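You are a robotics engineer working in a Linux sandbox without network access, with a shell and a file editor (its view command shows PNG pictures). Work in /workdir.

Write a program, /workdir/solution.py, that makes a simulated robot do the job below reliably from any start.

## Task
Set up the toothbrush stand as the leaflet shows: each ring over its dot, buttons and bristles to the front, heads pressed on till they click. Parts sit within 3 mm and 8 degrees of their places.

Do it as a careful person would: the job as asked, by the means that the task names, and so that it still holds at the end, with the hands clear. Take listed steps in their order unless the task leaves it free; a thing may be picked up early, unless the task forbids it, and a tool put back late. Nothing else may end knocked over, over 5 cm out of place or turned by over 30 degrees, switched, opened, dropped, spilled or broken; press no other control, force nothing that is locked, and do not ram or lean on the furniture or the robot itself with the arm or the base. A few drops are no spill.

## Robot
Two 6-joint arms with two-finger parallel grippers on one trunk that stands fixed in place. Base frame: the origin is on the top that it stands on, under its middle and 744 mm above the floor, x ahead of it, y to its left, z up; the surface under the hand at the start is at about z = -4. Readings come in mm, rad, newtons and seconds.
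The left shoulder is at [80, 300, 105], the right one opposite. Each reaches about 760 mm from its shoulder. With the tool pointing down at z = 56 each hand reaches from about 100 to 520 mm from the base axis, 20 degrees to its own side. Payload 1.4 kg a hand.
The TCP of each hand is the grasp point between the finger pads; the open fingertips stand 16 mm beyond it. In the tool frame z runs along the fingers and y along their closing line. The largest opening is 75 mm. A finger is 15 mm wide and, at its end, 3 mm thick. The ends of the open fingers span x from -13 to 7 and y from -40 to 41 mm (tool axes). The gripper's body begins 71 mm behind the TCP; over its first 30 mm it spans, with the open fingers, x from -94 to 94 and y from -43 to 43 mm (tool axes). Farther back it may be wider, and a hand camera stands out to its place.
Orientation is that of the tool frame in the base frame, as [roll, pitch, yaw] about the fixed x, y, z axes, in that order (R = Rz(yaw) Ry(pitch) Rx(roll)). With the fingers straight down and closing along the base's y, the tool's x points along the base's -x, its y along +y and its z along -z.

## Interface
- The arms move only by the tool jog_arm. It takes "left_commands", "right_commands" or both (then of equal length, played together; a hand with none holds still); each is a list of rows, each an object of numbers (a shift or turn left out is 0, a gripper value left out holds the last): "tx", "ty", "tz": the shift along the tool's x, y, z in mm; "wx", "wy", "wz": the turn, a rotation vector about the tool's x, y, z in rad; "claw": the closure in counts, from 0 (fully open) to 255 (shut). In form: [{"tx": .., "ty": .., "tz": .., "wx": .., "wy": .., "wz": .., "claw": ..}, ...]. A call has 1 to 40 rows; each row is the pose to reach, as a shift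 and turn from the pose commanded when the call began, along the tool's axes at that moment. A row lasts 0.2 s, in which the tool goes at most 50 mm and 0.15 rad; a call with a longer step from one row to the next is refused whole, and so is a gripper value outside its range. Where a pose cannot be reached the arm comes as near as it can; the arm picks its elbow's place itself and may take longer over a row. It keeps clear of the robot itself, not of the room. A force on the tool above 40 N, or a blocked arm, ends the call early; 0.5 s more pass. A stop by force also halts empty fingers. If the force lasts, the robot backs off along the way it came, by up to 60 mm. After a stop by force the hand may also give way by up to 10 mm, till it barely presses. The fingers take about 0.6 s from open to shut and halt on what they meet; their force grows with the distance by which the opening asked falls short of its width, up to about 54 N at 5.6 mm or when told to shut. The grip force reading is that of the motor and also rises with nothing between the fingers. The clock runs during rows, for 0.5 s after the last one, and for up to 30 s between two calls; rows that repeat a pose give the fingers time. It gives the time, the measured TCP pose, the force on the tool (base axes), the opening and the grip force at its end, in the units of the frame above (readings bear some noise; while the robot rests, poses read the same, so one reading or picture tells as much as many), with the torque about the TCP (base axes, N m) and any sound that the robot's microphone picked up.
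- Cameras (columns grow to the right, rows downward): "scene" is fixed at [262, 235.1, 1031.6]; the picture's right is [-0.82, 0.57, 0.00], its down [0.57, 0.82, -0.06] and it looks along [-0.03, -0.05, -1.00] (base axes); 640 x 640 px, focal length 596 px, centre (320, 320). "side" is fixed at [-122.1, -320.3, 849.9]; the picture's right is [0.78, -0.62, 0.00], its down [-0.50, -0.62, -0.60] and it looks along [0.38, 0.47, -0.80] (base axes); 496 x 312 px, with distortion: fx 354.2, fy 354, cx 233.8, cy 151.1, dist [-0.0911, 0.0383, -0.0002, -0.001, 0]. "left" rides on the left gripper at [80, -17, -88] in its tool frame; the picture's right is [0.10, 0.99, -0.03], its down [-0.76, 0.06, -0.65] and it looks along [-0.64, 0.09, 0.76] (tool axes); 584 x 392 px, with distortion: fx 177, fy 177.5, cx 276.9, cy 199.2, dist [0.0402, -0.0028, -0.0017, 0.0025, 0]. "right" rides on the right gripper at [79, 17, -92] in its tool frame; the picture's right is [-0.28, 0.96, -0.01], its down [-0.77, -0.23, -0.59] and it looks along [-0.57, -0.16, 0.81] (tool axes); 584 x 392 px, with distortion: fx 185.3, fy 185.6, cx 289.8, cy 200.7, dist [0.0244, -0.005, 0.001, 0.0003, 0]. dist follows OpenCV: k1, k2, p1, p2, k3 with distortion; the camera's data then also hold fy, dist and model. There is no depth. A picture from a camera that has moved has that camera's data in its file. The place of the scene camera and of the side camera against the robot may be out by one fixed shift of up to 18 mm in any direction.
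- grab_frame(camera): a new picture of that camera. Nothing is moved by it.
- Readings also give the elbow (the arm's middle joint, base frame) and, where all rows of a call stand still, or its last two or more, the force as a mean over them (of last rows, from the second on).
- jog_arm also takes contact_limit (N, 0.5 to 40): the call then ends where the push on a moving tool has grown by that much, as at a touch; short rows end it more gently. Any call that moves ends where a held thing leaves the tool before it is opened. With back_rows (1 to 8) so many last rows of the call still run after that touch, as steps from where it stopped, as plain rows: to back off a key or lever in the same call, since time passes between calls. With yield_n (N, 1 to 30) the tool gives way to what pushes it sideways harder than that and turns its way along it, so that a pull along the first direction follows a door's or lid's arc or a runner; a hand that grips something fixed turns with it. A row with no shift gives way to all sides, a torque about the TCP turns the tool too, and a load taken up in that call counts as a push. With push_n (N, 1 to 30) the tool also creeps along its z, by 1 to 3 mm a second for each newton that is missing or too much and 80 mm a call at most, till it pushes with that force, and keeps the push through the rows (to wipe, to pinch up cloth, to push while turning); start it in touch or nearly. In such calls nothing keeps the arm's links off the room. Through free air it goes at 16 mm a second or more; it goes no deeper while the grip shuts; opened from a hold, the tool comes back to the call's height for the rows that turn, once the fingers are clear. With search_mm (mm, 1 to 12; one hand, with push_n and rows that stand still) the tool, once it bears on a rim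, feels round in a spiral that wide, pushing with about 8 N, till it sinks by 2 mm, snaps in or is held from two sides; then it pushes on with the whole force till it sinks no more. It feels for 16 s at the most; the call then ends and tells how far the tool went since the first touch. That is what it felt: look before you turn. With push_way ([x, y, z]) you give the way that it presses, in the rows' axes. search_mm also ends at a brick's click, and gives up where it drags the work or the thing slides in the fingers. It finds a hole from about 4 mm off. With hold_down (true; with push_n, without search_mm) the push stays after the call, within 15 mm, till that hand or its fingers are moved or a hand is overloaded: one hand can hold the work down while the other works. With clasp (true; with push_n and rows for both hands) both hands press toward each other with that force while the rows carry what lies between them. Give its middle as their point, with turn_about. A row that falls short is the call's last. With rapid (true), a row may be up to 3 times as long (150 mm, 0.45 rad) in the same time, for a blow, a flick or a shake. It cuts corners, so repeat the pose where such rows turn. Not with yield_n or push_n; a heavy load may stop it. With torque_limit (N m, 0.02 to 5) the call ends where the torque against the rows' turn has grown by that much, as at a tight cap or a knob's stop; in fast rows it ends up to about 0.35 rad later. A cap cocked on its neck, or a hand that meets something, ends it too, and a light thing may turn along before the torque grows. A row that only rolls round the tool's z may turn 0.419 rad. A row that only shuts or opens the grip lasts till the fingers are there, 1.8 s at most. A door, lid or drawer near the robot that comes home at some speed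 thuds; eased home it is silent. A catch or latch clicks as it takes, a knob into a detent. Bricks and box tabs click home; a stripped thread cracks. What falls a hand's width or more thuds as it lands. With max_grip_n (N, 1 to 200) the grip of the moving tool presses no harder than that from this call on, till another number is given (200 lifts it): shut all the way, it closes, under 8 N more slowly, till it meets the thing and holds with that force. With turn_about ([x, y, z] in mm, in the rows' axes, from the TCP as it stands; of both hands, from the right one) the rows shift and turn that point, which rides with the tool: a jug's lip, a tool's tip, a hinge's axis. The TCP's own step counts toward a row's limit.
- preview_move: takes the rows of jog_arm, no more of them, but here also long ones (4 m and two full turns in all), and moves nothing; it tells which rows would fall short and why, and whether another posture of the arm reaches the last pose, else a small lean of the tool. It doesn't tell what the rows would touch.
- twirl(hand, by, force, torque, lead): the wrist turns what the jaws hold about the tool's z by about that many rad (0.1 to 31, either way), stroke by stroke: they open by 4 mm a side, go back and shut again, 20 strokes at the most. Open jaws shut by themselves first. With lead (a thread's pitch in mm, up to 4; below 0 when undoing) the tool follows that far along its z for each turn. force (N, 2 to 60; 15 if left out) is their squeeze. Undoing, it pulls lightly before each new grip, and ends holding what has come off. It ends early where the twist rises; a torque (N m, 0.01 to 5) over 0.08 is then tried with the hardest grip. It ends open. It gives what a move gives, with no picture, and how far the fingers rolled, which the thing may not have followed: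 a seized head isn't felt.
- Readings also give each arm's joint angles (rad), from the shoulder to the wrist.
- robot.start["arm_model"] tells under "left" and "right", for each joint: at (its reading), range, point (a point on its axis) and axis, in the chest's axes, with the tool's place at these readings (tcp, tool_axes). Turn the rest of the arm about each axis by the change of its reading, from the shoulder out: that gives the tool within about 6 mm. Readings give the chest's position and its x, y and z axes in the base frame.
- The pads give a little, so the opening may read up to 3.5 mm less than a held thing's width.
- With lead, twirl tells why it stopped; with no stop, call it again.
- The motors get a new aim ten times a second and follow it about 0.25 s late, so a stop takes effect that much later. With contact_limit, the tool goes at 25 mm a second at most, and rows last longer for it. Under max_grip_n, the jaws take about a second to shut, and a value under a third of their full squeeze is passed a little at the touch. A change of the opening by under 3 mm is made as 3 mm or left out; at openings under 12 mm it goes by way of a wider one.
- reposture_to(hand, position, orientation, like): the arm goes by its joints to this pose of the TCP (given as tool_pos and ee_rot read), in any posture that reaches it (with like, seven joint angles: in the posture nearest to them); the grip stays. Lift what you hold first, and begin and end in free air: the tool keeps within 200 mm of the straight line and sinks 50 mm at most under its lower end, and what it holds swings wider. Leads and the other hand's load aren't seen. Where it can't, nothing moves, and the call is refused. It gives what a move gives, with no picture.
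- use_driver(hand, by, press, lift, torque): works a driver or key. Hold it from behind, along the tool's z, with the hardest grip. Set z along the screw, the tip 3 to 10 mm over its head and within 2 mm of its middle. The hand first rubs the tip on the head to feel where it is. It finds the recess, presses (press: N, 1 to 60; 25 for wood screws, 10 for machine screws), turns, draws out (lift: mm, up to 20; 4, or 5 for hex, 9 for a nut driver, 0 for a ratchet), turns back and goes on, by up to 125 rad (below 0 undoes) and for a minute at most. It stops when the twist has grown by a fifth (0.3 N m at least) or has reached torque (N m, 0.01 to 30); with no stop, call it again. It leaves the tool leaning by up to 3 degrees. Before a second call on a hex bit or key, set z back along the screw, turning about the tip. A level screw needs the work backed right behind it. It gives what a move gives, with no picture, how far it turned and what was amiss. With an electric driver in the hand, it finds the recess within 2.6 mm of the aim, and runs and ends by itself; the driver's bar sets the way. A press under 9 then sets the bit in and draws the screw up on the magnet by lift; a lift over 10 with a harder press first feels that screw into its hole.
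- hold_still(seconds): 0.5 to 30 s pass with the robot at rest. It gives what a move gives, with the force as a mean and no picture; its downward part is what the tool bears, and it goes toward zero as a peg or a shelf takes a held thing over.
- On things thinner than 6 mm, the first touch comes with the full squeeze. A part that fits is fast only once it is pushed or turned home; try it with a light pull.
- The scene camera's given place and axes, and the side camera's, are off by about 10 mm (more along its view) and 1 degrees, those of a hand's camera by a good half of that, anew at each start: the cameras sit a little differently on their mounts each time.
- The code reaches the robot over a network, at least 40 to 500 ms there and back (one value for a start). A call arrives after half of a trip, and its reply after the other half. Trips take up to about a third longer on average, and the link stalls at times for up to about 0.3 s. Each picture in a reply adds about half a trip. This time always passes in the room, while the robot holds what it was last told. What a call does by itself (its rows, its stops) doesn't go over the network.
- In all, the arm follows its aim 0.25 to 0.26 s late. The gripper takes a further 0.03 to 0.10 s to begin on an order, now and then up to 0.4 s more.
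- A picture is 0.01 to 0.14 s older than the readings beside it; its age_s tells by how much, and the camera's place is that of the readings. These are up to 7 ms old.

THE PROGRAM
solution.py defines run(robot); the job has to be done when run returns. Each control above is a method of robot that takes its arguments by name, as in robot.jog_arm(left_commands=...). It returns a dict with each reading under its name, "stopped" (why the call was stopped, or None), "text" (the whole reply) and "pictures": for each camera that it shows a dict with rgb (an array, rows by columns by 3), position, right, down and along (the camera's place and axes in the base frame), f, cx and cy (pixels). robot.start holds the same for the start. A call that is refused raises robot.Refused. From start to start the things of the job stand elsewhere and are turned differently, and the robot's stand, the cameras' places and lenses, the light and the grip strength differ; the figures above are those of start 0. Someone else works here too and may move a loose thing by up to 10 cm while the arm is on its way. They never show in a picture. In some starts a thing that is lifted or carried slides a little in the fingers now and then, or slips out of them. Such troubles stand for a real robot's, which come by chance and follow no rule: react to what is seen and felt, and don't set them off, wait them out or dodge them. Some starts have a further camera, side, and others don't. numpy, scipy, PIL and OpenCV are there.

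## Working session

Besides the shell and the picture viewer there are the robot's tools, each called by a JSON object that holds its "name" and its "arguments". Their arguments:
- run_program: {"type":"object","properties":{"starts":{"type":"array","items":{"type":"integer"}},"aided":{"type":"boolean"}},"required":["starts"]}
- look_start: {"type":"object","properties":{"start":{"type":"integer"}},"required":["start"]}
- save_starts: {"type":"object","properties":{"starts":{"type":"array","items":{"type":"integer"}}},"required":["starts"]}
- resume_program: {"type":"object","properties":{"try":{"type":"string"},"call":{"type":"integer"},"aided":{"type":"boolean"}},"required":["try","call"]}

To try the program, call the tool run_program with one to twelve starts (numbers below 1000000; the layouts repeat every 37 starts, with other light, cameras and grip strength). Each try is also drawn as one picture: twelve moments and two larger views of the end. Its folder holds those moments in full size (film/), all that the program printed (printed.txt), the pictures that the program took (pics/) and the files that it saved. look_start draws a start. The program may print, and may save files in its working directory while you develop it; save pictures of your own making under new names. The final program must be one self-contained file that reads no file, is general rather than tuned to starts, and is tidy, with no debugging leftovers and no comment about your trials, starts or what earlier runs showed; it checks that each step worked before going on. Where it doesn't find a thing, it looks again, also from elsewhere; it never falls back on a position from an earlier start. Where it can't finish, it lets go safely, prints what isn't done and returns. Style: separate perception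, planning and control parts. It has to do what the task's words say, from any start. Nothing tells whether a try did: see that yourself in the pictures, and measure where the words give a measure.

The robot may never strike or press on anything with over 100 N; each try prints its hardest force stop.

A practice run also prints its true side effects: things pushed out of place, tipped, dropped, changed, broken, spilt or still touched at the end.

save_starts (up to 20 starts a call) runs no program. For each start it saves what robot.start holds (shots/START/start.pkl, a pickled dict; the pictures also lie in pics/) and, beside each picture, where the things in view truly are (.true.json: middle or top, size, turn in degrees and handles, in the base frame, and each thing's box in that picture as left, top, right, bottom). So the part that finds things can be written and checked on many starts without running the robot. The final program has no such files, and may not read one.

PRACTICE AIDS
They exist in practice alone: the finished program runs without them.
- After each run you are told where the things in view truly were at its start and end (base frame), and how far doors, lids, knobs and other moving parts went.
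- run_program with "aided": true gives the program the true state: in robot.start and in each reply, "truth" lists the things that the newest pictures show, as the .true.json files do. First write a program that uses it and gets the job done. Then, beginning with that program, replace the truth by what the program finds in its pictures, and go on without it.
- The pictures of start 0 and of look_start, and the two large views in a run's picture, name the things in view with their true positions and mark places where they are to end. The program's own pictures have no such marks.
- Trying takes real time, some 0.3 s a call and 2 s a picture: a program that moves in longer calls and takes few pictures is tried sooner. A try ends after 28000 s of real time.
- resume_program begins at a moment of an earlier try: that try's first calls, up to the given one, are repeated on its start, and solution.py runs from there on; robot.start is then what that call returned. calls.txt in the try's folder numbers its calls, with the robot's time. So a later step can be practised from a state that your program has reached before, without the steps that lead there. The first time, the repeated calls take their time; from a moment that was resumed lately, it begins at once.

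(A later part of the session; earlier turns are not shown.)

```bash
cd /workdir && cat src/50_arm.py src/60_scout.py src/70_job.py
```

```text
# ======================================================================================
# Control: the arms
# ======================================================================================

class Arm:
    """Moves one soft arm. Tool poses that go in and out are true ones, not those of the motors."""

    ROWS_PER_CALL = 40
    STIFFNESS = np.array([100.0, 100.0, 100.0, 10.0, 10.0, 10.0])

    def __init__(self, robot, hand):
        self.robot, self.hand = robot, hand
        self.kinematics = Kinematics(robot.start, hand)
        self.reading = robot.start
        self.command = self.joints
        self.first_picture = robot.start["pictures"].get(hand) or self.picture()
        self.calibration = ArmCalibration(self.kinematics, invert(self.read_pose) @ View(hand, self.first_picture).pose)
        self.shape = ArmShape(self.kinematics, self.calibration.mount)
        self.drag = 1e-3 * np.array([[6, 8, 11, 11, 7, 7], [-6, -10, -10, -15, -7, -7]])

    @property
    def read_pose(self):
        rotation = Rotation.from_euler("xyz", self.reading[self.hand + "_ee_rot"]).as_matrix()
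        return make_pose(rotation, self.reading[self.hand + "_tool_pos"])

    @property
    def joints(self):
        return self.kinematics.solve(self.read_pose)

    @property
    def true_joints(self):
        return self.calibration.true_joints(Posture(self.joints, self.command - self.joints))

    @property
    def tool(self):
        return self.calibration.tool_at(self.true_joints)

    @property
    def opening(self):
        return self.reading[self.hand + "_gripper_width"]

    @property
    def force(self):
        return np.array(self.reading[self.hand + "_wrist_force"])

    def picture(self):
        return self.robot.grab_frame(camera=self.hand)["pictures"][self.hand]

    def clouds(self):
        """The arm as convex clouds of points."""
        return [apply(pose, hull.rim) for hull, pose in self.shape.whole(self.true_joints, self.tool, self.opening)]

    def lens(self):
        """What the camera can see past the fingers, in the tool's frame."""
        view = View(self.hand, self.first_picture)
        view.pose = self.calibration.mount
        view.block([apply(pose, hull.rim) for hull, pose in self.shape.hand(np.eye(4), self.opening)], 3)
        return view

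    def anchor(self):
        """Makes the commanded pose known again, by asking for the present pose outright."""
        self.command = self.joints
        self.reading = self.robot.reposture_to(hand=self.hand, position=self.reading[self.hand + "_tool_pos"],
                                               orientation=self.reading[self.hand + "_ee_rot"],
                                               like=self.reading[self.hand + "_joint angles"])

    def play(self, commands, opening=None, **options):
        """Sends motor postures, one a row."""
        for first in range(0, len(commands), self.ROWS_PER_CALL):
            batch = np.array(commands[first:first + self.ROWS_PER_CALL])
            steps = invert(self.kinematics.pose(self.command)) @ self.kinematics.pose(batch)
            rows = [dict(zip(("tx", "ty", "tz", "wx", "wy", "wz"), row))
                    for row in np.hstack([steps[:, :3, 3], rot_log(steps[:, :3, :3])]).tolist()]
            if opening is not None:
                for row in rows:
                    row["claw"] = float(np.clip((76 - opening) / 0.3, 0, 255))
            self.reading = self.robot.jog_arm(**{self.hand + "_commands": rows}, **options)
            self.command = batch[-1]
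            reasons = [text for key, text in self.reading.items() if text and (key == "stopped" or "out of reach" in key)]
            if reasons:
                self.anchor()
                raise Trouble(f"the {self.hand} arm was stopped: {reasons[0]}")

    def rows_between(self, first, last, stride):
        """Postures from one to another, so spaced that the tool goes one stride in each row."""
        poses = self.kinematics.pose(np.linspace(first, last, 9))
        steps = invert(poses[:-1]) @ poses[1:]
        length = 8 * np.maximum(norm(steps[:, :3, 3]), 330 * norm(rot_log(steps[:, :3, :3]))).max()
        return list(np.linspace(first, last, int(max(length, 250 * abs(last - first).max()) / stride) + 2)[1:])

    def command_for(self, target, motion):
        """The motor command that brings the true joints to a target against their friction."""
        share = np.clip(0.5 + motion / 0.003, 0, 1)
        pull = share * self.drag[0] + (1 - share) * self.drag[1]
        return 2 * target - self.calibration.true_joints(Posture(target, pull)) + pull

    def follow(self, waypoints, stride=35.0, pause=0):
        """Moves through true joint postures, and learns the joints' friction from where it ends."""
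        here, command, rows = self.true_joints, self.command, []
        for target in waypoints:
            motion, here = target - here, target
            rows += [command] * pause * bool(rows) + self.rows_between(command, self.command_for(target, motion), stride)
            command = rows[-1]
        self.play(rows + [command] * 3)
        pull = self.command - self.joints
        for side, moved in enumerate((motion > 0.004, motion < -0.004)):
            self.drag[side] += 0.4 * moved * np.clip(pull - self.drag[side], -0.012, 0.012)

    def settle(self, tool, point=(0, 0, 0), tolerance=0.8, tries=7):
        """Nudges the tool until a point that rides with it is where the tool pose asks; returns the miss."""
        for left in range(tries, -1, -1):
            miss = norm((apply(self.tool, point) - apply(tool, point)) * [1, 1, 0.7])
            if not left or miss < tolerance and norm(rot_log(self.tool[:3, :3].T @ tool[:3, :3])) < 0.02 * tolerance:
                return miss
            self.glide(tool)
            tolerance *= 1.15

    def glide(self, tool, stride=12.0, point=(0, 0, 0)):
        """Moves to a tool pose so that a point that rides with the tool goes straight."""
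        rider = make_pose(position=point)
        here, there = self.tool @ rider, tool @ rider
        length = max(norm(there[:3, 3] - here[:3, 3]), 150 * norm(rot_log(here[:3, :3].T @ there[:3, :3])))
        poses = blend(here, there, np.linspace(0, 1, int(length / 12) + 2)[1:]) @ invert(rider)
        waypoints = self.calibration.joints_for(poses)
        if self.calibration.slack(waypoints).min() < 0:
            raise Trouble(f"a straight move is out of the {self.hand} arm's reach")
        self.follow(waypoints, stride)

    def set_opening(self, opening, **options):
        self.play([self.command] * 3, opening, **options)

    def press_down(self, tool, most=45.0):
        """Bears down harder and harder over a tool pose until something clicks, then eases off.

        Returns whether the click came.
        """
        trim, push, clicked, easing = np.zeros(6), 3.0, False, False
        while push > -3:
            points, axes, flange = self.kinematics.frames(self.true_joints)
            torques = 1e-3 * max(push, 0) * np.cross(axes, flange[:3, 3] - points) @ UP
            bent = self.true_joints + 0.7 * self.calibration.sag * torques
            height = self.calibration.tool_at(bent)[2, 3] - tool[2, 3]
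            error = self.calibration.joints_for(shifted(tool, height * UP)) - bent
            trim += 0.6 * error
            self.play([self.joints + error + trim - torques / self.STIFFNESS] * 2)
            clicked |= any(sound in str(self.reading.get("heard")) for sound in ("snap", "click"))
            easing |= clicked or push >= most
            debug("   press", push, self.force, self.calibration.tool_at(self.true_joints + 0.7 * self.calibration.sag * torques)[:3, 3] - tool[:3, 3], clicked)
            push += -4 if easing else 3
        return clicked


class Rig:
    """Both arms. One works at a time, while the other waits over its own foot."""

    NARROW, ARM_GAP = 14.0, 112.0

    def __init__(self, robot):
        self.arms = {hand: Arm(robot, hand) for hand in HANDS}
        self.arm = self.arms["left"]
        self.terrain = None
        self.held, self.grip = None, None

    def other(self, arm):
        return self.arms[HANDS[arm.hand == "left"]]

    def unfold(self):
        """Lifts the hands from where they start, and folds the arms."""
        for arm in self.arms.values():
            position = arm.tool[:3, 3]
            outward = unit((position - arm.kinematics.base) * [1, 1, 0])
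            tipped = turned_about(position, 0.55 * np.cross(outward, UP)) @ arm.tool
            arm.glide(shifted(tipped, (255 - position[2]) * UP), stride=20)
            arm.anchor()
            arm.set_opening(self.NARROW)
            arm.follow([np.r_[arm.true_joints[0], READY[1:]], READY], stride=45)

    def look(self):
        arm = self.arm
        view = View(arm.hand, arm.picture())
        joints = arm.kinematics.solve(view.pose @ invert(arm.calibration.stated_mount))
        view.posture, view.opening = Posture(joints, arm.command - joints), arm.opening
        view.pose = arm.calibration.tool_at(arm.calibration.true_joints(view.posture)) @ arm.calibration.mount
        self.mask(view, 2)
        return view

    def mask(self, view, margin):
        """Marks where the robot shows in a picture."""
        arm = self.arms[view.name]
        view.tool = view.pose @ invert(arm.calibration.mount)
        own = arm.shape.hand(view.tool, view.opening) + arm.shape.limbs(arm.calibration.true_joints(view.posture))
        view.block([apply(pose, hull.rim) for hull, pose in own] + self.other(arm).clouds(), margin)

    def reach(self, arm, without=None, opening=None):
        """What an arm can do among the known things, with what it holds."""
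        parts = [part for part in self.terrain.scene.parts if part not in (without, self.held)]
        load = None
        if self.held not in (None, without) and arm is self.arm:
            load = unapply(self.grip, self.held.shape.rims().reshape(-1, 3))
        padding = circle(self.ARM_GAP, self.ARM_GAP, around(8))[:, None]
        terrain = self.terrain.with_things(parts, [np.vstack(cloud + padding) for cloud in self.other(arm).clouds()])
        return Reach(arm.calibration, arm.shape, terrain, opening or arm.opening, load)

    def travel(self, joints):
        self.arm.follow(self.reach(self.arm).path(self.arm.true_joints, joints), 25 if self.held else 38, pause=1)

    def park(self):
        """Folds the working arm, and turns it aside where no wall is near."""
        postures = np.linspace(ASIDE, READY, 5) * MIRRORS[self.arm.hand]
        self.travel(postures[self.reach(self.arm).clearance(postures).argmax()])

    def use(self, hand):
        if hand != self.arm.hand:
            self.park()
            self.arm = self.arms[hand]
        return self.arm


# ======================================================================================
# Control: looking around
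# ======================================================================================

class Scout:
    """Moves the cameras about and keeps the scene up to date."""

    def __init__(self, rig):
        self.rig = rig
        self.scene = None
        self.overview = []

    def tour(self, hand, postures):
        arm = self.rig.arm = self.rig.arms[hand]
        views = []
        for joints in postures:
            arm.follow([joints], stride=45)
            views.append(self.rig.look())
            self.rig.mask(views[-1], 12)
        arm.follow([READY], stride=45)
        return views

    def calibrate(self):
        rig = self.rig
        landmarks = calibrate_arms(self.overview, {hand: arm.calibration for hand, arm in rig.arms.items()})
        for arm in rig.arms.values():
            arm.shape = ArmShape(arm.kinematics, arm.calibration.mount)
        for view in self.overview:
            view.doubt = 0.25
            rig.mask(view, 2)
        return landmarks

    def find_site(self):
        palette = Palette(self.overview, {hand: arm.shape for hand, arm in self.rig.arms.items()})
        for view in self.overview:
            palette.balance(view)
        site = find_stand(self.overview, palette)
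        if site is None:
            raise Trouble("the stand is not in sight")
        find_board(self.overview, palette, site)
        self.scene = Scene(site, palette)
        self.rig.terrain = Terrain(self.scene)

    def survey(self):
        """Looks at the whole work place from high up, calibrates the arms on it and finds the things."""
        rig = self.rig
        for hand in HANDS:
            self.overview += self.tour(hand, TOUR * MIRRORS[hand])
        self.calibrate()
        self.find_site()
        for hand, arm in rig.arms.items():
            postures = SIDE_TOUR * MIRRORS[hand]
            useful = self.scene.site.inside_board(arm.calibration.tool_at(postures)[:, :3, 3]) > -150
            self.overview += self.tour(hand, postures[useful & (rig.reach(arm).clearance(postures) > 16)])
        landmarks = self.calibrate()
        self.find_site()
        scene = self.scene
        doubtful = scene.discover(self.overview)
        motion = scene.levelling(self.overview)
        for thing in self.overview + scene.parts + doubtful:
            thing.pose = motion @ thing.pose
        for arm in rig.arms.values():
            arm.calibration.levelling = motion
        scene.refit(self.overview)
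        scene.parts += filter(scene.is_new, doubtful)
        scene.map_clutter(self.overview, apply(motion, landmarks))
        rig.terrain = Terrain(scene)
        debug("survey", self.overview, scene, *scene.parts)

    def glance(self):
        view = self.rig.look()
        self.scene.palette.balance(view)
        return view

    def look_at(self, target, size, wanted, earlier=(), lowest=30.0, distance=110.0):
        """A picture of a ball around a target, from near a wanted direction but not from those of earlier ones."""
        def liking(offsets):
            directions = unit(offsets)
            repeats = sum(np.maximum(directions @ unit(view.eye - target) - 0.6, 0) for view in earlier)
            return 1.5 * abs(np.log(norm(offsets) / distance)) + 2 * (1 - directions @ wanted) + 4 * repeats

        rig, choices = self.rig, []
        for hand, arm in rig.arms.items():
            cost, joints = rig.reach(arm).viewpoint(arm.lens(), arm.true_joints, target, size, liking, lowest)
            choices.append((cost + 0.5 * (arm is not rig.arm), hand, joints))
        cost, hand, joints = min(choices, key=lambda choice: choice[0])
        if joints is None:
            raise Trouble("no camera can get a clear view")
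        rig.use(hand)
        rig.travel(joints)
        return self.glance()

    def close_ups(self, part, count, lowest):
        """Pictures of a part from different sides, chosen to show which way it faces."""
        target, size, wanted = part.middle, part.shape.middle[2] + 8, UP
        if part.kind is HANDLE:
            target, size, wanted = apply(part.pose, 95 * UP), 55, unit(part.pose[:3, 0] + 0.6 * UP)
        elif part.kind is HEAD:
            target, size = apply(part.pose, 50 * UP), 32
        views = []
        for _ in range(count):
            views.append(self.look_at(target, size, wanted, views, lowest))
        return views

    def study(self, part):
        """Looks closely at a loose part."""
        scene = self.scene
        views = self.close_ups(part, 2, 90)
        debug("study", views, scene, part)
        fresh = scene.settle_on_floor(part, views + best_views(self.overview, part.middle, 4))
        if part.kind is HEAD:
            fresh = follow_bristles(fresh, views)
        part.pose, part.score = fresh.pose, fresh.score
        debug("studied", part)

    def inspect(self, place):
        """Looks closely at a part that was put in its place."""
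        scene, part = self.scene, place.part
        views = self.close_ups(part, 2, 90)
        debug("inspect", views, scene, part)
        freedom = np.diag([2, 2, 2, 0.01, 0.01, 0.2 * part.kind.keyed])
        fresh = sharpen(part, views, scene.palette, scene.others(part), freedom)
        if part.kind is HEAD:
            fresh = follow_bristles(fresh, views)
        part.pose, part.score = fresh.pose, fresh.score
        debug("inspected", part)


# ======================================================================================
# Control: the job
# ======================================================================================

class Job:
    """Brings the parts to their places, one by one."""

    def __init__(self, robot):
        self.rig = Rig(robot)
        self.scout = Scout(self.rig)
        self.places = []

    @property
    def scene(self):
        return self.scout.scene

    def plan(self, part, place):
        reaches = {hand: self.rig.reach(arm, part, open_width(part)) for hand, arm in self.rig.arms.items()}
        rises = (3, 3) if part is place.part else (LIFT, HOLDS[part.kind].plunge + HOVER)
        return plan_transfer(reaches, part, place.seat(self.scene.site), rises, part.kind.keyed)

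    def choose(self, place):
        used = [other.part for other in self.places]
        parts = [part for part in self.scene.parts if (part.kind, part.colour) == (place.kind, place.colour) and part not in used]
        if not parts:
            raise Trouble("none found")
        return min(parts, key=lambda part: self.plan(part, place).cost)

    def take(self, part, transfer):
        rig, arm = self.rig, self.rig.use(transfer.hand)
        tool = part.pose @ transfer.grip
        if arm.opening > open_width(part) + 3:
            arm.set_opening(open_width(part))
        rig.travel(standoff(rig.reach(arm, opening=open_width(part)), tool))
        arm.set_opening(open_width(part))
        debug("standoff", [self.scout.glance()], self.scene, part)
        arm.glide(shifted(tool, 2 * UP))
        miss = arm.settle(tool, (0, 0, 12))
        debug("at grip", [self.scout.glance()], self.scene, part, miss, arm.force)
        arm.set_opening(-1, max_grip_n=HOLDS[part.kind].squeeze)
        debug("gripped", arm.opening, held_width(part), arm.force)
        if not -7 < arm.opening - held_width(part) < 2.5:
            self.let_go(part)
            raise Trouble(f"the fingers missed the {part}")
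        rig.held, rig.grip = part, invert(part.pose) @ arm.tool

    def let_go(self, part):
        rig, arm = self.rig, self.rig.arm
        rig.held = None
        arm.set_opening(open_width(part))
        arm.glide(arm.calibration.tool_at(standoff(rig.reach(arm), arm.tool)))

    def watch_held(self, label):
        rig = self.rig
        view = self.scout.glance()
        rig.held.pose = view.tool @ invert(rig.grip)
        debug(label, [view], self.scene, rig.held, rig.arm.opening, rig.arm.force)

    def fill(self, place):
        rig = self.rig
        part, turning = place.part or self.choose(place), place.part is not None
        if not turning:
            self.scout.study(part)
        transfer = self.plan(part, place)
        debug("plan", str(place), transfer.hand, transfer.cost)
        if not np.isfinite(transfer.cost):
            raise Trouble("no grip")
        self.take(part, transfer)
        arm, plunge = rig.arm, HOLDS[part.kind].plunge
        arm.glide(shifted(arm.tool, (3 if turning else LIFT) * UP))
        self.watch_held("lifted")
        foot = invert(rig.grip)[:3, 3]
        if turning:
            arm.glide(shifted(transfer.goal @ rig.grip, (3 + 9 * (part.kind is HEAD)) * UP), point=foot)
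        else:
            hover = shifted(transfer.goal @ rig.grip, (plunge + HOVER) * UP)
            rig.travel(arm.calibration.joints_for(hover))
            self.watch_held("hover")
            arm.glide(shifted(hover, -(HOVER - 6) * UP))
            debug("entry", arm.settle(shifted(hover, -(HOVER - 2.5) * UP), foot))
            arm.glide(shifted(hover, -(HOVER + 2) * UP))
        tool = shifted(transfer.goal @ rig.grip, 9 * (part.kind is HEAD) * UP)
        arm.glide(tool, 5)
        miss = arm.settle(tool, foot, 1.0, 2)
        self.watch_held(f"down {miss:.1f}")
        if miss > 5:
            raise SystemError("jam")
        facing = abs(heading((invert(place.seat(self.scene.site)) @ transfer.goal)[:3, 0])) < 0.05
        if part.kind is HEAD and facing:
            arm.press_down(tool)
            self.watch_held("pressed")
        place.part = part
        self.let_go(part)
        debug("released", [self.scout.glance()], self.scene, part)
        self.scout.inspect(place)
        error = invert(place.seat(self.scene.site)) @ part.pose
        debug("error", error[:3, 3], np.degrees(heading(error[:3, 0])))
        place.done = facing and (part.kind is not HANDLE or abs(heading(error[:3, 0])) < 0.07) or not part.kind.keyed

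    def run(self):
        self.rig.unfold()
        self.scout.survey()
        self.places = leaflet_places(self.scene.site, self.scene.parts)
        for place in self.places:
            while not place.done and place.tries < 3 and all(other.done for other in place.below):
                place.tries += 1
                try:
                    self.fill(place)
                except Trouble as trouble:
                    print(f"{place}: {trouble}")
                    debug("trouble", [self.scout.glance()], self.scene, str(trouble))
                    if self.rig.held:
                        self.scene.parts.remove(self.rig.held)
                        self.rig.held = None
                    place.tries += 1
        self.rig.park()


def run(robot):
    Job(robot).run()
```

```bash
cd /workdir && cat src/22_edges.py src/24_find.py src/26_scene.py
```

```text
# ======================================================================================
# Perception: fitting outlines to the edges in pictures
# ======================================================================================

def find_edges(view, points, outward, reach):
    """Looks across projected outline points for the nearest strong edge.

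    Returns how many pixels outward each edge lies, the directions of the search and a weight for each.
    """
    pixels = view.project(points)
    along = unit(view.project(points + 0.1 * np.cross(unit(points - view.eye), outward)) - pixels)
    across = along[:, ::-1] * [1, -1]
    steps = np.arange(-np.ceil(2 * reach) - 2, np.ceil(2 * reach) + 3) / 2
    line = pixels[:, None] + steps[:, None] * across[:, None]
    strips = view.sample(view.levels, np.hstack([line + side * along[:, None] for side in (-0.8, 0, 0.8)]))
    profile = strips.reshape(len(points), 3, len(steps), 3).mean(1)
    slope = norm(profile[:, 2:] - profile[:, :-2])
    before, here, after, steps = slope[:, :-2], slope[:, 1:-1], slope[:, 2:], steps[2:-2]
    score = np.sqrt(here) * ((here >= before) & (here > after)) * np.exp(-0.5 * (steps / reach) ** 2)
    pick = np.arange(len(points)), score.argmax(1)
    before, here, after = before[pick], here[pick], after[pick]
    offset = steps[pick[1]] + np.clip(0.25 * (after - before) / np.maximum(2 * here - before - after, 1e-6), -0.3, 0.3)
    return offset, across, (score[pick] > 0) * np.clip((here - 4) / 12, 0, 1)


def open_to_view(view, points, others):
    """Which points the picture shows, clear of the robot and of other things."""
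    seen = view.shows(view.project(points)) & (unapply(view.pose, points)[..., 2] > 20)
    for other in others:
        if seen.any():
            seen[seen] = ~other.hides(view.eye, points[seen])
    return seen


@dataclass
class Fit:
    """A fitted pose, the growth in size, the share of the outline that lies on edges, and the share in view."""
    pose: np.ndarray
    growth: float
    support: float
    seen: float


def fit_outline(shape, pose, views, freedom, others=(), reach=4.0, pivot=None, growth=0.0):
    """Moves a shape until its outline lies on the pictures' edges.

    The columns of freedom are the likely errors of the pose: shifts and turns about the pivot.
    Each picture may be out by a small shift of its own, and all edges by a common swell.
    """
    pivot = apply(pose, shape.middle) if pivot is None else pivot
    size = freedom.shape[1]
    values = np.zeros(size + 2 + 2 * len(views))

    def current():
        motion = freedom @ values[:size]
        return shifted(turned_about(pivot, motion[3:]) @ pose, motion[:3]), pivot + motion[:3], 1 + growth * values[size]

    for span in np.maximum(reach * 0.72 ** np.arange(8), 1.5):
        moved, centre, grown = current()
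        normal, pull = np.eye(len(values)), -values.copy()
        on_edge = in_view = best_share = 0.0
        for k, view in enumerate(views):
            points, outward = shape.outline(unapply(moved, view.eye))
            points, outward = apply(moved, grown * points), outward @ moved[:3, :3].T
            seen = open_to_view(view, points, others)
            if seen.sum() < 5:
                continue
            points, outward, pixel = points[seen], outward[seen], view.pixel_size(centre)
            offsets, across, weights = find_edges(view, points, outward, span)
            gradient = ((view.project(points[:, None] + 0.1 * np.eye(3)) - view.project(points)[:, None])
                        * across[:, None]).sum(2) / 0.1
            slopes = np.zeros((len(points), len(values)))
            slopes[:, :size] = np.hstack([gradient, np.cross(points - centre, gradient)]) @ freedom
            slopes[:, size] = growth * (gradient * (points - moved[:3, 3])).sum(1)
            slopes[:, size + 1] = 0.2
            slopes[:, size + 2 + 2 * k:size + 4 + 2 * k] = across * view.doubt / pixel
            errors = offsets - slopes[:, size + 1:] @ values[size + 1:]
            worth = min(1.0, 1.2 / pixel) ** 2
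            on_edge += worth * ((weights > 0.15) & (abs(errors) < max(0.8, 0.7 / pixel))).sum()
            in_view, best_share = in_view + worth * len(points), max(best_share, seen.mean())
            weights = worth * weights / (1 + (errors / (0.35 * span)) ** 2) / 0.8 ** 2
            normal += slopes.T @ (slopes * weights[:, None])
            pull += slopes.T @ (weights * errors)
        values += np.linalg.solve(normal, pull)
    moved, _, grown = current()
    return Fit(moved, grown, on_edge / max(in_view, 1e-6), best_share)


# ======================================================================================
# Perception: finding the stand and the parts
# ======================================================================================

@dataclass(eq=False)
class Part:
    """A part as it was last seen."""
    kind: Kind
    colour: str
    shape: Shape
    pose: np.ndarray
    score: float = 0.0

    def __str__(self):
        return f"{self.colour} {self.kind.name}"

    @property
    def middle(self):
        return apply(self.pose, self.shape.middle)

    @property
    def lying(self):
        return abs(self.pose[2, 2]) < 0.7

    def hides(self, eye, points):
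        rays, offset = unit(points - eye), self.middle - eye
        if (norm(np.cross(rays, offset)) > self.shape.middle[2] + self.kind.radius).all():
            return np.zeros(len(points), bool)
        return self.shape.hides(unapply(self.pose, eye), unapply(self.pose, points), 1.0)

    def overlaps(self, other):
        mine, theirs = (apply(part.pose, part.shape.discs[:, :3]) for part in (self, other))
        return (norm(mine[:, None] - theirs) < 0.6 * (self.shape.discs[:, 6:7] + other.shape.discs[:, 6])).any()


class Group:
    """Several things that are fitted as one, in the base frame."""

    def __init__(self, site, parts):
        self.things, self.parts = [site] + parts, parts

    def outline(self, eye):
        rows = []
        for thing in self.things:
            points, outward = thing.shape.outline(unapply(thing.pose, eye))
            row = np.hstack([apply(thing.pose, points), outward @ thing.pose[:3, :3].T])
            for part in self.parts:
                row = row if part is thing else row[~part.hides(eye, row[:, :3])]
            rows.append(row)
        return np.hsplit(np.vstack(rows), 2)


class Site:
    """The stand and the board under it. The stand's x points to its front, its y to the robot's right."""

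    BOARD_THICKNESS, BOARD_BORDER = 9.0, 8.0

    def __init__(self, pose, scale, dot_colours):
        self.pose, self.scale, self.dot_colours = pose, scale, dot_colours
        self.shape = stand_shape(scale)
        self.board_pose, self.board_edges = pose, (np.inf, np.inf, np.inf)

    def spot(self, point):
        return self.pose @ make_pose(position=self.scale * np.array(point))

    def inside_board(self, points):
        """How far points lie inside the board's front, left and right edge."""
        front, right, _ = np.moveaxis(unapply(self.board_pose, points), -1, 0)
        return np.min([edge - out for edge, out in zip(self.board_edges, (front, -right, right))], 0)

    def floor(self, points):
        return self.board_pose[2, 3] - self.BOARD_THICKNESS * self.scale * (self.inside_board(points) < 0)

    def under_stand(self, points):
        return (abs(unapply(self.pose, points)[..., :2]) < self.scale * np.add(PLATE_CORNER, PLATE[0][0] - 3)).all(-1)

    def far_off(self, points):
        """Which points lie so far from the board that walls may stand there."""
        return (self.inside_board(points) < -240) | (unapply(self.board_pose, points)[..., 0] < -380)

    def next_door(self, points):
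        """Which points lie left of the board, where the table goes on to the next work place."""
        front, right, _ = np.moveaxis(unapply(self.board_pose, points), -1, 0)
        return (right < -self.board_edges[1] - 45) & (front > -190)

    def in_work_area(self, points):
        before_board = unapply(self.board_pose, points)[..., 0] > self.board_edges[0] + 25
        return ~self.far_off(points) & (before_board | ~self.next_door(points))


def best_views(views, point, count):
    seeing = [view for view in views if open_to_view(view, point + circle(8, 0, around(4)), ()).sum() > 2]
    return sorted(seeing, key=lambda view: norm(view.eye - point) / view.focal[0])[:count]


def find_stand(views, palette):
    """Looks for a long white plate with three dots of different colours."""
    step = 3.0
    grid = level_grid((40, -650), (600, 650), step, PLATE_TOP)
    tints, counts = common_tints(views, grid)
    plates = ndimage.binary_fill_holes((palette.likeness("white", tints) > 0.5) & (counts > 1))
    plates = cv2.morphologyEx(plates.astype(np.uint8), cv2.MORPH_OPEN,
                              cv2.getStructuringElement(cv2.MORPH_ELLIPSE, (17, 17)))
    labels, count = ndimage.label(plates)
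    for label in range(1, count + 1):
        centre, sides, angle = cv2.minAreaRect(grid[labels == label, :2].astype(np.float32))
        scale = max(sides) / (2 * (PLATE_CORNER[1] + PLATE[0][0]))
        if not (0.8 < scale < 1.25 and 2.3 < max(sides) / min(sides) < 4):
            continue
        near = best_views(views, np.r_[centre, PLATE_TOP], 14)
        front = np.radians(angle) + np.pi / 2 * (sides[0] > sides[1])
        fits = [fit_outline(stand_shape(scale), make_pose(rot_z(front + flip), np.r_[centre, height]), near,
                            np.diag([8, 8, 8, 0, 0, 0.05]), reach=7, growth=0.05)
                for flip in (0, np.pi) for height in (-6, 2, 10)]
        fit = max(fits, key=lambda fit: fit.support)
        dots = apply(fit.pose, scale * fit.growth * (DOTS[:, None] + circle(4, 0, around(8))))
        colours = np.median(common_tints(near, dots)[0], 1)
        likeness = np.array([palette.likeness(name, colours) for name in palette.DOT_COLOURS])
        if likeness.max(1).min() > 0.5:
            names = [palette.DOT_COLOURS[k] for k in likeness.argmax(0)]
            palette.colours.update(zip(names, colours))
            return Site(fit.pose, scale * fit.growth, names)
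    return None


def find_board(views, palette, site):
    """Finds the light border of the board around the stand, and the colours of board and table."""
    distances, edges, insides, outsides = np.arange(0, 300, 1.5), [], [], []
    for direction, start, widths in (((1, 0, 0), 58, (-250, 250)), ((0, -1, 0), 200, (-200, 40)),
                                     ((0, 1, 0), 200, (-40, 200))):
        lines = ((start + distances)[:, None, None] * np.array(direction)
                 + np.linspace(*widths, 60)[:, None] * np.cross(UP, direction))
        profile = np.median(common_tints(views, apply(site.pose, site.scale * lines))[0], 1)
        rise = (profile[4:] - profile[:-4]) @ [0, -1, 10]
        border = np.argmax(rise > min(0.25, 0.6 * rise.max())) + 3
        edges.append(site.scale * (start + distances[border] + site.BOARD_BORDER))
        insides.append(profile[max(border - 40, 0):border - 2])
        outsides.append(profile[border + 12:border + 28])
    site.board_edges = tuple(edges)
    palette.colours.update(board=np.median(np.vstack(insides), 0), table=np.median(np.vstack(outsides), 0))


def resting_pose(part, rotation, spot):
    """The pose in which a part, so turned, has its middle over a spot of the floor."""
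    lowest = (part.shape.creases[:, 0] @ rotation[2]).min()
    return make_pose(rotation, spot - np.r_[(rotation @ part.shape.middle)[:2], lowest])


def lying_turn(kind, direction, roll=0.0):
    return rot_z(direction) @ rot_y(np.pi / 2 - kind.taper) @ rot_z(roll)


def colour_contrast(part, views, palette, others=(), shifts=np.zeros((1, 3)), band=0.0):
    """How much more of a part's colour lies just inside its outline than outside, for some shifts of it."""
    total, weight = np.zeros(len(shifts)), 1e-6
    for view in views:
        points, outward = part.shape.outline(unapply(part.pose, view.eye), marks=False)
        every = slice(None, None, len(points) // 40 + 1)
        points, outward = apply(part.pose, points[every]), outward[every] @ part.pose[:3, :3].T
        seen, pixel = open_to_view(view, points, others), view.pixel_size(part.middle)
        if seen.sum() > 5:
            step = outward[seen] * max(band, 1.6 * pixel, 1.4)
            pixels = view.project(np.vstack([points[seen] - step, points[seen] + step]) + shifts[:, None])
            contrast = palette.contrast(part.colour, *np.hsplit(view.sample(view.tints, pixels), 2))
            one_sided = norm(contrast @ (outward[seen] - outward[seen].mean(0))) / seen.sum()
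            worth = seen.mean() * min(1.0, 1.2 / pixel) ** 2
            total, weight = total + worth * (contrast.mean(1) - 0.7 * one_sided), weight + worth
    return total / max(weight, 0.3)


def align_by_colour(part, spot, lying, views, palette, others):
    """The best resting pose of a part near a spot."""
    def trial(direction, centre, along, across):
        rotation = lying_turn(part.kind, direction) if lying else part.pose[:3, :3]
        shifts = level_grid((-2, -2), (3, 3), 1, 0).reshape(-1, 3) * [along, across, 0] @ rot_z(direction).T
        moved = replace(part, pose=resting_pose(part, rotation, centre))
        scores = colour_contrast(moved, views, palette, others, shifts, band=0.8 * across)
        return scores.max(), direction, centre + shifts[scores.argmax()], rotation

    across = 0.3 * part.kind.radius
    along, turn = max(across, 0.25 * part.shape.middle[2] * lying), np.pi / 8
    trials = [trial(direction, spot, along, across) for direction in around(16 if lying else 1)]
    for _ in range(3):
        _, direction, centre, _ = max(trials, key=lambda row: row[0])
        along, across, turn = 0.55 * along, 0.55 * across, 0.5 * turn
        trials = [trial(direction + side * turn, centre, along, across) for side in ((-1, 0, 1) if lying else (0,))]
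    score, _, centre, rotation = max(trials, key=lambda row: row[0])
    return replace(part, pose=resting_pose(part, rotation, centre), score=score)


def turned_on_axis(part, angle):
    return replace(part, pose=part.pose @ make_pose(rot_z(angle)))


def face_forward(part, views, others):
    """A handle or head turned about its axis to where its dark panel or its blue bristles show."""
    angles, scale = around(72), part.shape.scale
    if part.kind is HANDLE:
        marked = circle(HANDLE.radius, np.linspace(55, 90, 5)[:, None], angles)
        plain = circle(HANDLE.radius - 1, np.linspace(106, 114, 5)[:, None], angles)
    else:
        marked = circle(np.linspace(5, 8.5, 5)[:, None], BRUSH_HEIGHT, angles)
        plain = circle(np.linspace(-2.5, -0.5, 5)[:, None], BRUSH_HEIGHT, angles)
    points = apply(part.pose, scale * np.vstack([marked, plain]))
    total, weight = np.zeros(72), np.full(72, 0.1)
    for view in views:
        step = np.subtract(*view.sample(view.tints, view.project(points)).reshape(2, 5, 72, 3).mean(1))
        worth = open_to_view(view, points[2], others) * open_to_view(view, points[7], others) / view.pixel_size(points[2, 0]) ** 2
        if part.kind is HANDLE:
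            facing = (unit(view.eye - points[2]) * (circle(1, 0, angles) @ part.pose[:3, :3].T)).sum(1)
            worth, sign = worth * np.maximum(facing - 0.12, 0), np.clip(step @ [-2, 2, -10] - 0.6, -0.4, 0.4)
        else:
            sign = step @ [-1, 1, 0]
        total, weight = total + worth * sign, weight + worth
    return turned_on_axis(part, angles[ndimage.gaussian_filter1d(total / weight, 5, mode="wrap").argmax()])


def follow_bristles(part, views):
    """A head turned a little, so that its brush runs along the stripes between the tufts."""
    turns = np.linspace(-0.35, 0.35, 71)
    strength = np.zeros(len(turns))
    for view in views:
        sight = unit(unapply(part.pose, view.eye) - part.shape.scale * BRUSH_HEIGHT * UP)
        stripes = circle(5.0, np.linspace(3.6, 7.8, 6)[:, None], np.arctan2(sight[1], -sight[2]) + np.linspace(-1, 1, 25))
        stripes = part.shape.scale * (stripes @ rot_y(np.pi / 2).T + BRUSH_HEIGHT * UP).reshape(-1, 3)
        middle = stripes.mean(0)
        points = apply(part.pose, middle + (stripes - middle) @ rot_z(-turns))
        grey = view.sample(view.levels, view.project(points))[..., 0].reshape(len(turns), 6, 25)
        strength += (np.diff(grey.mean(1)) ** 2).mean(1) * (1 - sight[0] ** 2)
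    part = turned_on_axis(part, turns[ndimage.gaussian_filter1d(strength, 5).argmax()])
    part.dbg = strength.max()
    return part


def resting_freedom(part, shift=3.0):
    """The likely errors of a part that rests on the floor."""
    freedom = np.diag([shift, shift, 0.7, 0, 0, 0.3 * (part.lying or part.kind.keyed)])
    if part.lying:
        freedom[3:, 3] = 0.3 * part.kind.keyed * part.pose[:3, 2]
        freedom[3:, 4] = 0.02 * np.cross(UP, part.pose[:3, 2])
    return freedom


def sharpen(part, views, palette, others, freedom, reach=3.0):
    """A part fitted to the edges in some pictures, and scored by its edges and its colour."""
    fit = fit_outline(part.shape, part.pose, views, freedom, others, reach)
    part = replace(part, pose=fit.pose)
    part.score = np.sqrt(max(colour_contrast(part, views, palette, others)[0], 0) * max(fit.support - 0.25, 0) / 0.75)
    part.dbg = (colour_contrast(part, views, palette, others)[0], fit.support)
    return part


def find_parts(wanted, views, palette, site, known=()):
    """Looks all over the work area for loose parts of some kinds and colours; the likeliest come first."""
    step = 3.0
    ground = level_grid((-110, site.pose[1, 3] - 600), (640, site.pose[1, 3] + 600), step, 0)
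    ground[..., 2] = site.floor(ground)
    overhead = functools.cache(lambda height: common_tints(views, ground + height * UP))
    found = []
    for (kind, colour), lying in itertools.product(dict.fromkeys(wanted), (False, True)):
        model = Part(kind, colour, part_shape(kind, site.scale), site.pose)
        height = 1.3 * kind.radius if lying else kind.plainest
        tints, counts = overhead(min((8, 24, 64, 110), key=lambda level: abs(level - height)))
        patch, around_it = (cv2.GaussianBlur(tints, (0, 0), share * kind.radius / step) for share in (0.4, 2.0))
        blobs = palette.contrast(colour, patch, around_it) * (counts > 0)
        for part in known:
            blobs *= norm(ground[..., :2] - part.middle[:2]) > part.kind.radius
        blobs = cv2.GaussianBlur(blobs.astype(np.float32), (0, 0), 0.5 * kind.radius / step)
        blobs -= cv2.GaussianBlur(blobs, (0, 0), 2.0 * kind.radius / step)
        peaks = (blobs == ndimage.maximum_filter(blobs, int(2 * kind.radius / step) | 1)) & (blobs > 0.1)
        peaks &= site.in_work_area(ground) & ~site.under_stand(ground)
        guesses = []
        for rank, spot in enumerate(ground[peaks][np.argsort(-blobs[peaks])][:10 if lying else 40]):
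            near = best_views(views, spot + 0.6 * height * UP, 8)
            guesses.append((align_by_colour(model, spot, lying, near, palette, known), near, rank))
        for guess, near, rank in sorted(guesses, key=lambda row: -row[0].score)[:8]:
            if guess.score > 0.15:
                if kind.keyed:
                    guess = face_forward(sharpen(guess, near, palette, known, resting_freedom(guess)), views, known)
                found.append(sharpen(guess, near, palette, known, resting_freedom(guess)))
                found[-1].rank = rank
    return sorted(found, key=lambda part: -part.score)


# ======================================================================================
# Perception: what is known of the work place
# ======================================================================================

class Scene:
    """The site, the parts found so far, and whatever else stands around."""

    SURE, LIKELY = 0.5, 0.3

    def __init__(self, site, palette):
        self.site, self.palette = site, palette
        self.kit = ([(CUP, "mint")] * 2 + [(HANDLE, "white")] * 3 + [(HEAD, "white")] * 3 + [(COVER, "blue")] * 3
                    + [(RING, colour) for colour in site.dot_colours])
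        self.parts = []
        self.clutter = []

    def others(self, part):
        return [other for other in self.parts if other is not part]

    def missing(self):
        wanted = list(self.kit)
        for part in self.parts:
            wanted.remove((part.kind, part.colour))
        return wanted

    def is_new(self, guess):
        """Whether a guess is of a missing sort and leaves room for the known parts."""
        return (guess.kind, guess.colour) in self.missing() and not any(guess.overlaps(part) for part in self.parts)

    def discover(self, views):
        """Adds the missing parts that the pictures show for sure, and returns the doubtful guesses."""
        guesses = find_parts(self.missing(), views, self.palette, self.site, self.parts)
        doubtful, count = [], len(self.parts)
        for guess in filter(self.is_new, guesses):
            guess = self.settle_on_floor(guess, best_views(views, guess.middle, 8))
            (self.parts if guess.score > self.SURE else doubtful).append(guess)
        if self.missing() and len(self.parts) > count:
            return self.discover(views)
        return [guess for guess in doubtful if guess.score > self.LIKELY]

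    def settle_on_floor(self, part, views):
        """The best of the ways in which a part can rest where it was seen: either end up, or lying either way."""
        others = [other for other in self.others(part) if not other.overlaps(part)]
        spot = np.r_[part.middle[:2], self.site.floor(part.middle)]
        direction = heading(part.pose[:3, 2])
        turns = ([lying_turn(part.kind, direction + flip) for flip in (0, np.pi)] if part.lying
                 else [np.eye(3), rot_x(np.pi)][:1 + (part.kind in (COVER, CUP))])
        choices = []
        for turn in turns:
            choice = replace(part, pose=resting_pose(part, turn, spot))
            if part.kind.keyed:
                choice = face_forward(sharpen(choice, views, self.palette, others, resting_freedom(choice)), views, others)
            choices.append(sharpen(choice, views, self.palette, others, resting_freedom(choice)))
        return max(choices, key=lambda choice: choice.score - 0.1 * (choice.pose[2, 2] < -0.7))

    def levelling(self, views):
        """The small turn of all that was seen which makes the floor level and the handles plumb."""
        centre = self.site.pose[:3, 3]
        rows = [[0, 1 / 0.005, 0, 0], [0, 0, 1 / 0.003, 0]]
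        for part in self.parts:
            sway = 0.03 * (part.kind is HANDLE and not part.lying)
            pose = fit_outline(part.shape, part.pose, best_views(views, part.middle, 12),
                               np.diag([3, 3, 3, sway, sway, 0.1]), self.others(part), 2.5).pose
            rise = apply(pose, part.shape.creases[:, 0])[:, 2].min() - self.site.floor(part.middle)
            rows.append(np.r_[1, (part.middle - centre)[:2], rise] / 0.7)
            if sway:
                rows += list(np.c_[np.eye(3)[1:], -pose[:2, 2]] / 0.004)
        rows, weights = np.array(rows), np.ones((len(rows), 1))
        for _ in range(5):
            plane = np.linalg.lstsq(weights * rows[:, :3], weights * rows[:, 3:])[0]
            weights = (1 + (rows[:, :3] @ plane - rows[:, 3:]) ** 2 / 4) ** -0.5
        return turned_about(centre, [-plane[2, 0], plane[1, 0], 0])

    def refit(self, views):
        site = self.site
        site.pose = site.board_pose = fit_outline(site.shape, site.pose, best_views(views, site.pose[:3, 3], 14),
                                                  np.diag([2, 2, 2, 0, 0, 0.02]), reach=2).pose
        self.parts = [self.settle_on_floor(part, best_views(views, part.middle, 8)) for part in self.parts]

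    def out_of_place(self, view):
        """The parts that a picture should show plainly, but does not."""
        gone = []
        for part in self.parts:
            points = apply(part.pose, part.shape.outline(unapply(part.pose, view.eye), marks=False)[0])
            if (view.pixel_size(part.middle) < 1.8 and len(points) > 5
                    and open_to_view(view, points, self.others(part)).mean() > 0.7
                    and sharpen(part, [view], self.palette, self.others(part), 2 * np.eye(6, 3)).score < 0.15):
                gone.append(part)
        return gone

    def map_clutter(self, views, landmarks):
        """Notes, as outlines with heights, the leaflet, the handles' holders and other things nearby."""
        site, level = self.site, self.site.pose[2, 3]
        local = unapply(site.pose, landmarks)
        loose = np.array([norm(landmarks[:, :2] - part.middle[:2]) < 45 for part in self.parts]).any(0)
        raised = (local[:, 2] > 15) & ~loose
        behind = raised & (site.inside_board(landmarks) > 0) & (local[:, 0] < -190)
        self.clutter = [(point + circle(35, 0, around(8)), point[2] + 15)
                        for point in landmarks[raised & ~site.in_work_area(landmarks) & ~behind]]
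        self.clutter += [(part.middle + circle(20, 0, around(12)), level + 13) for part in self.parts
                         if part.kind is HANDLE and not part.lying]
        slope, foot = stats.siegelslopes(local[behind, 0], local[behind, 2])
        sheet = local[behind & (abs(local[:, 0] - foot - slope * local[:, 2]) < 5)]
        left, right = sheet[:, 1].min() - 35, sheet[:, 1].max() + 35
        for height in np.arange(0, sheet[:, 2].max() + 30, 6):
            strip = itertools.product((foot + slope * height, foot + slope * height - 150), (left, right), (0,))
            self.clutter.append((apply(site.pose, list(strip)), level + height + 6))
        ground = level_grid((-110, site.pose[1, 3] - 660), (640, site.pose[1, 3] + 660), 6, level + 15)
        tints, counts = common_tints(views, ground)
        cloth = ndimage.binary_opening((self.palette.likeness("blue", tints) > 0.5) & (counts > 0), iterations=4)
        depths = 6 * ndimage.distance_transform_edt(cloth)
        self.clutter += [(point + circle(5, 0, around(4)), level + min(15 + depth, 60))
                         for point, depth in zip(ground[cloth], depths[cloth])]
```

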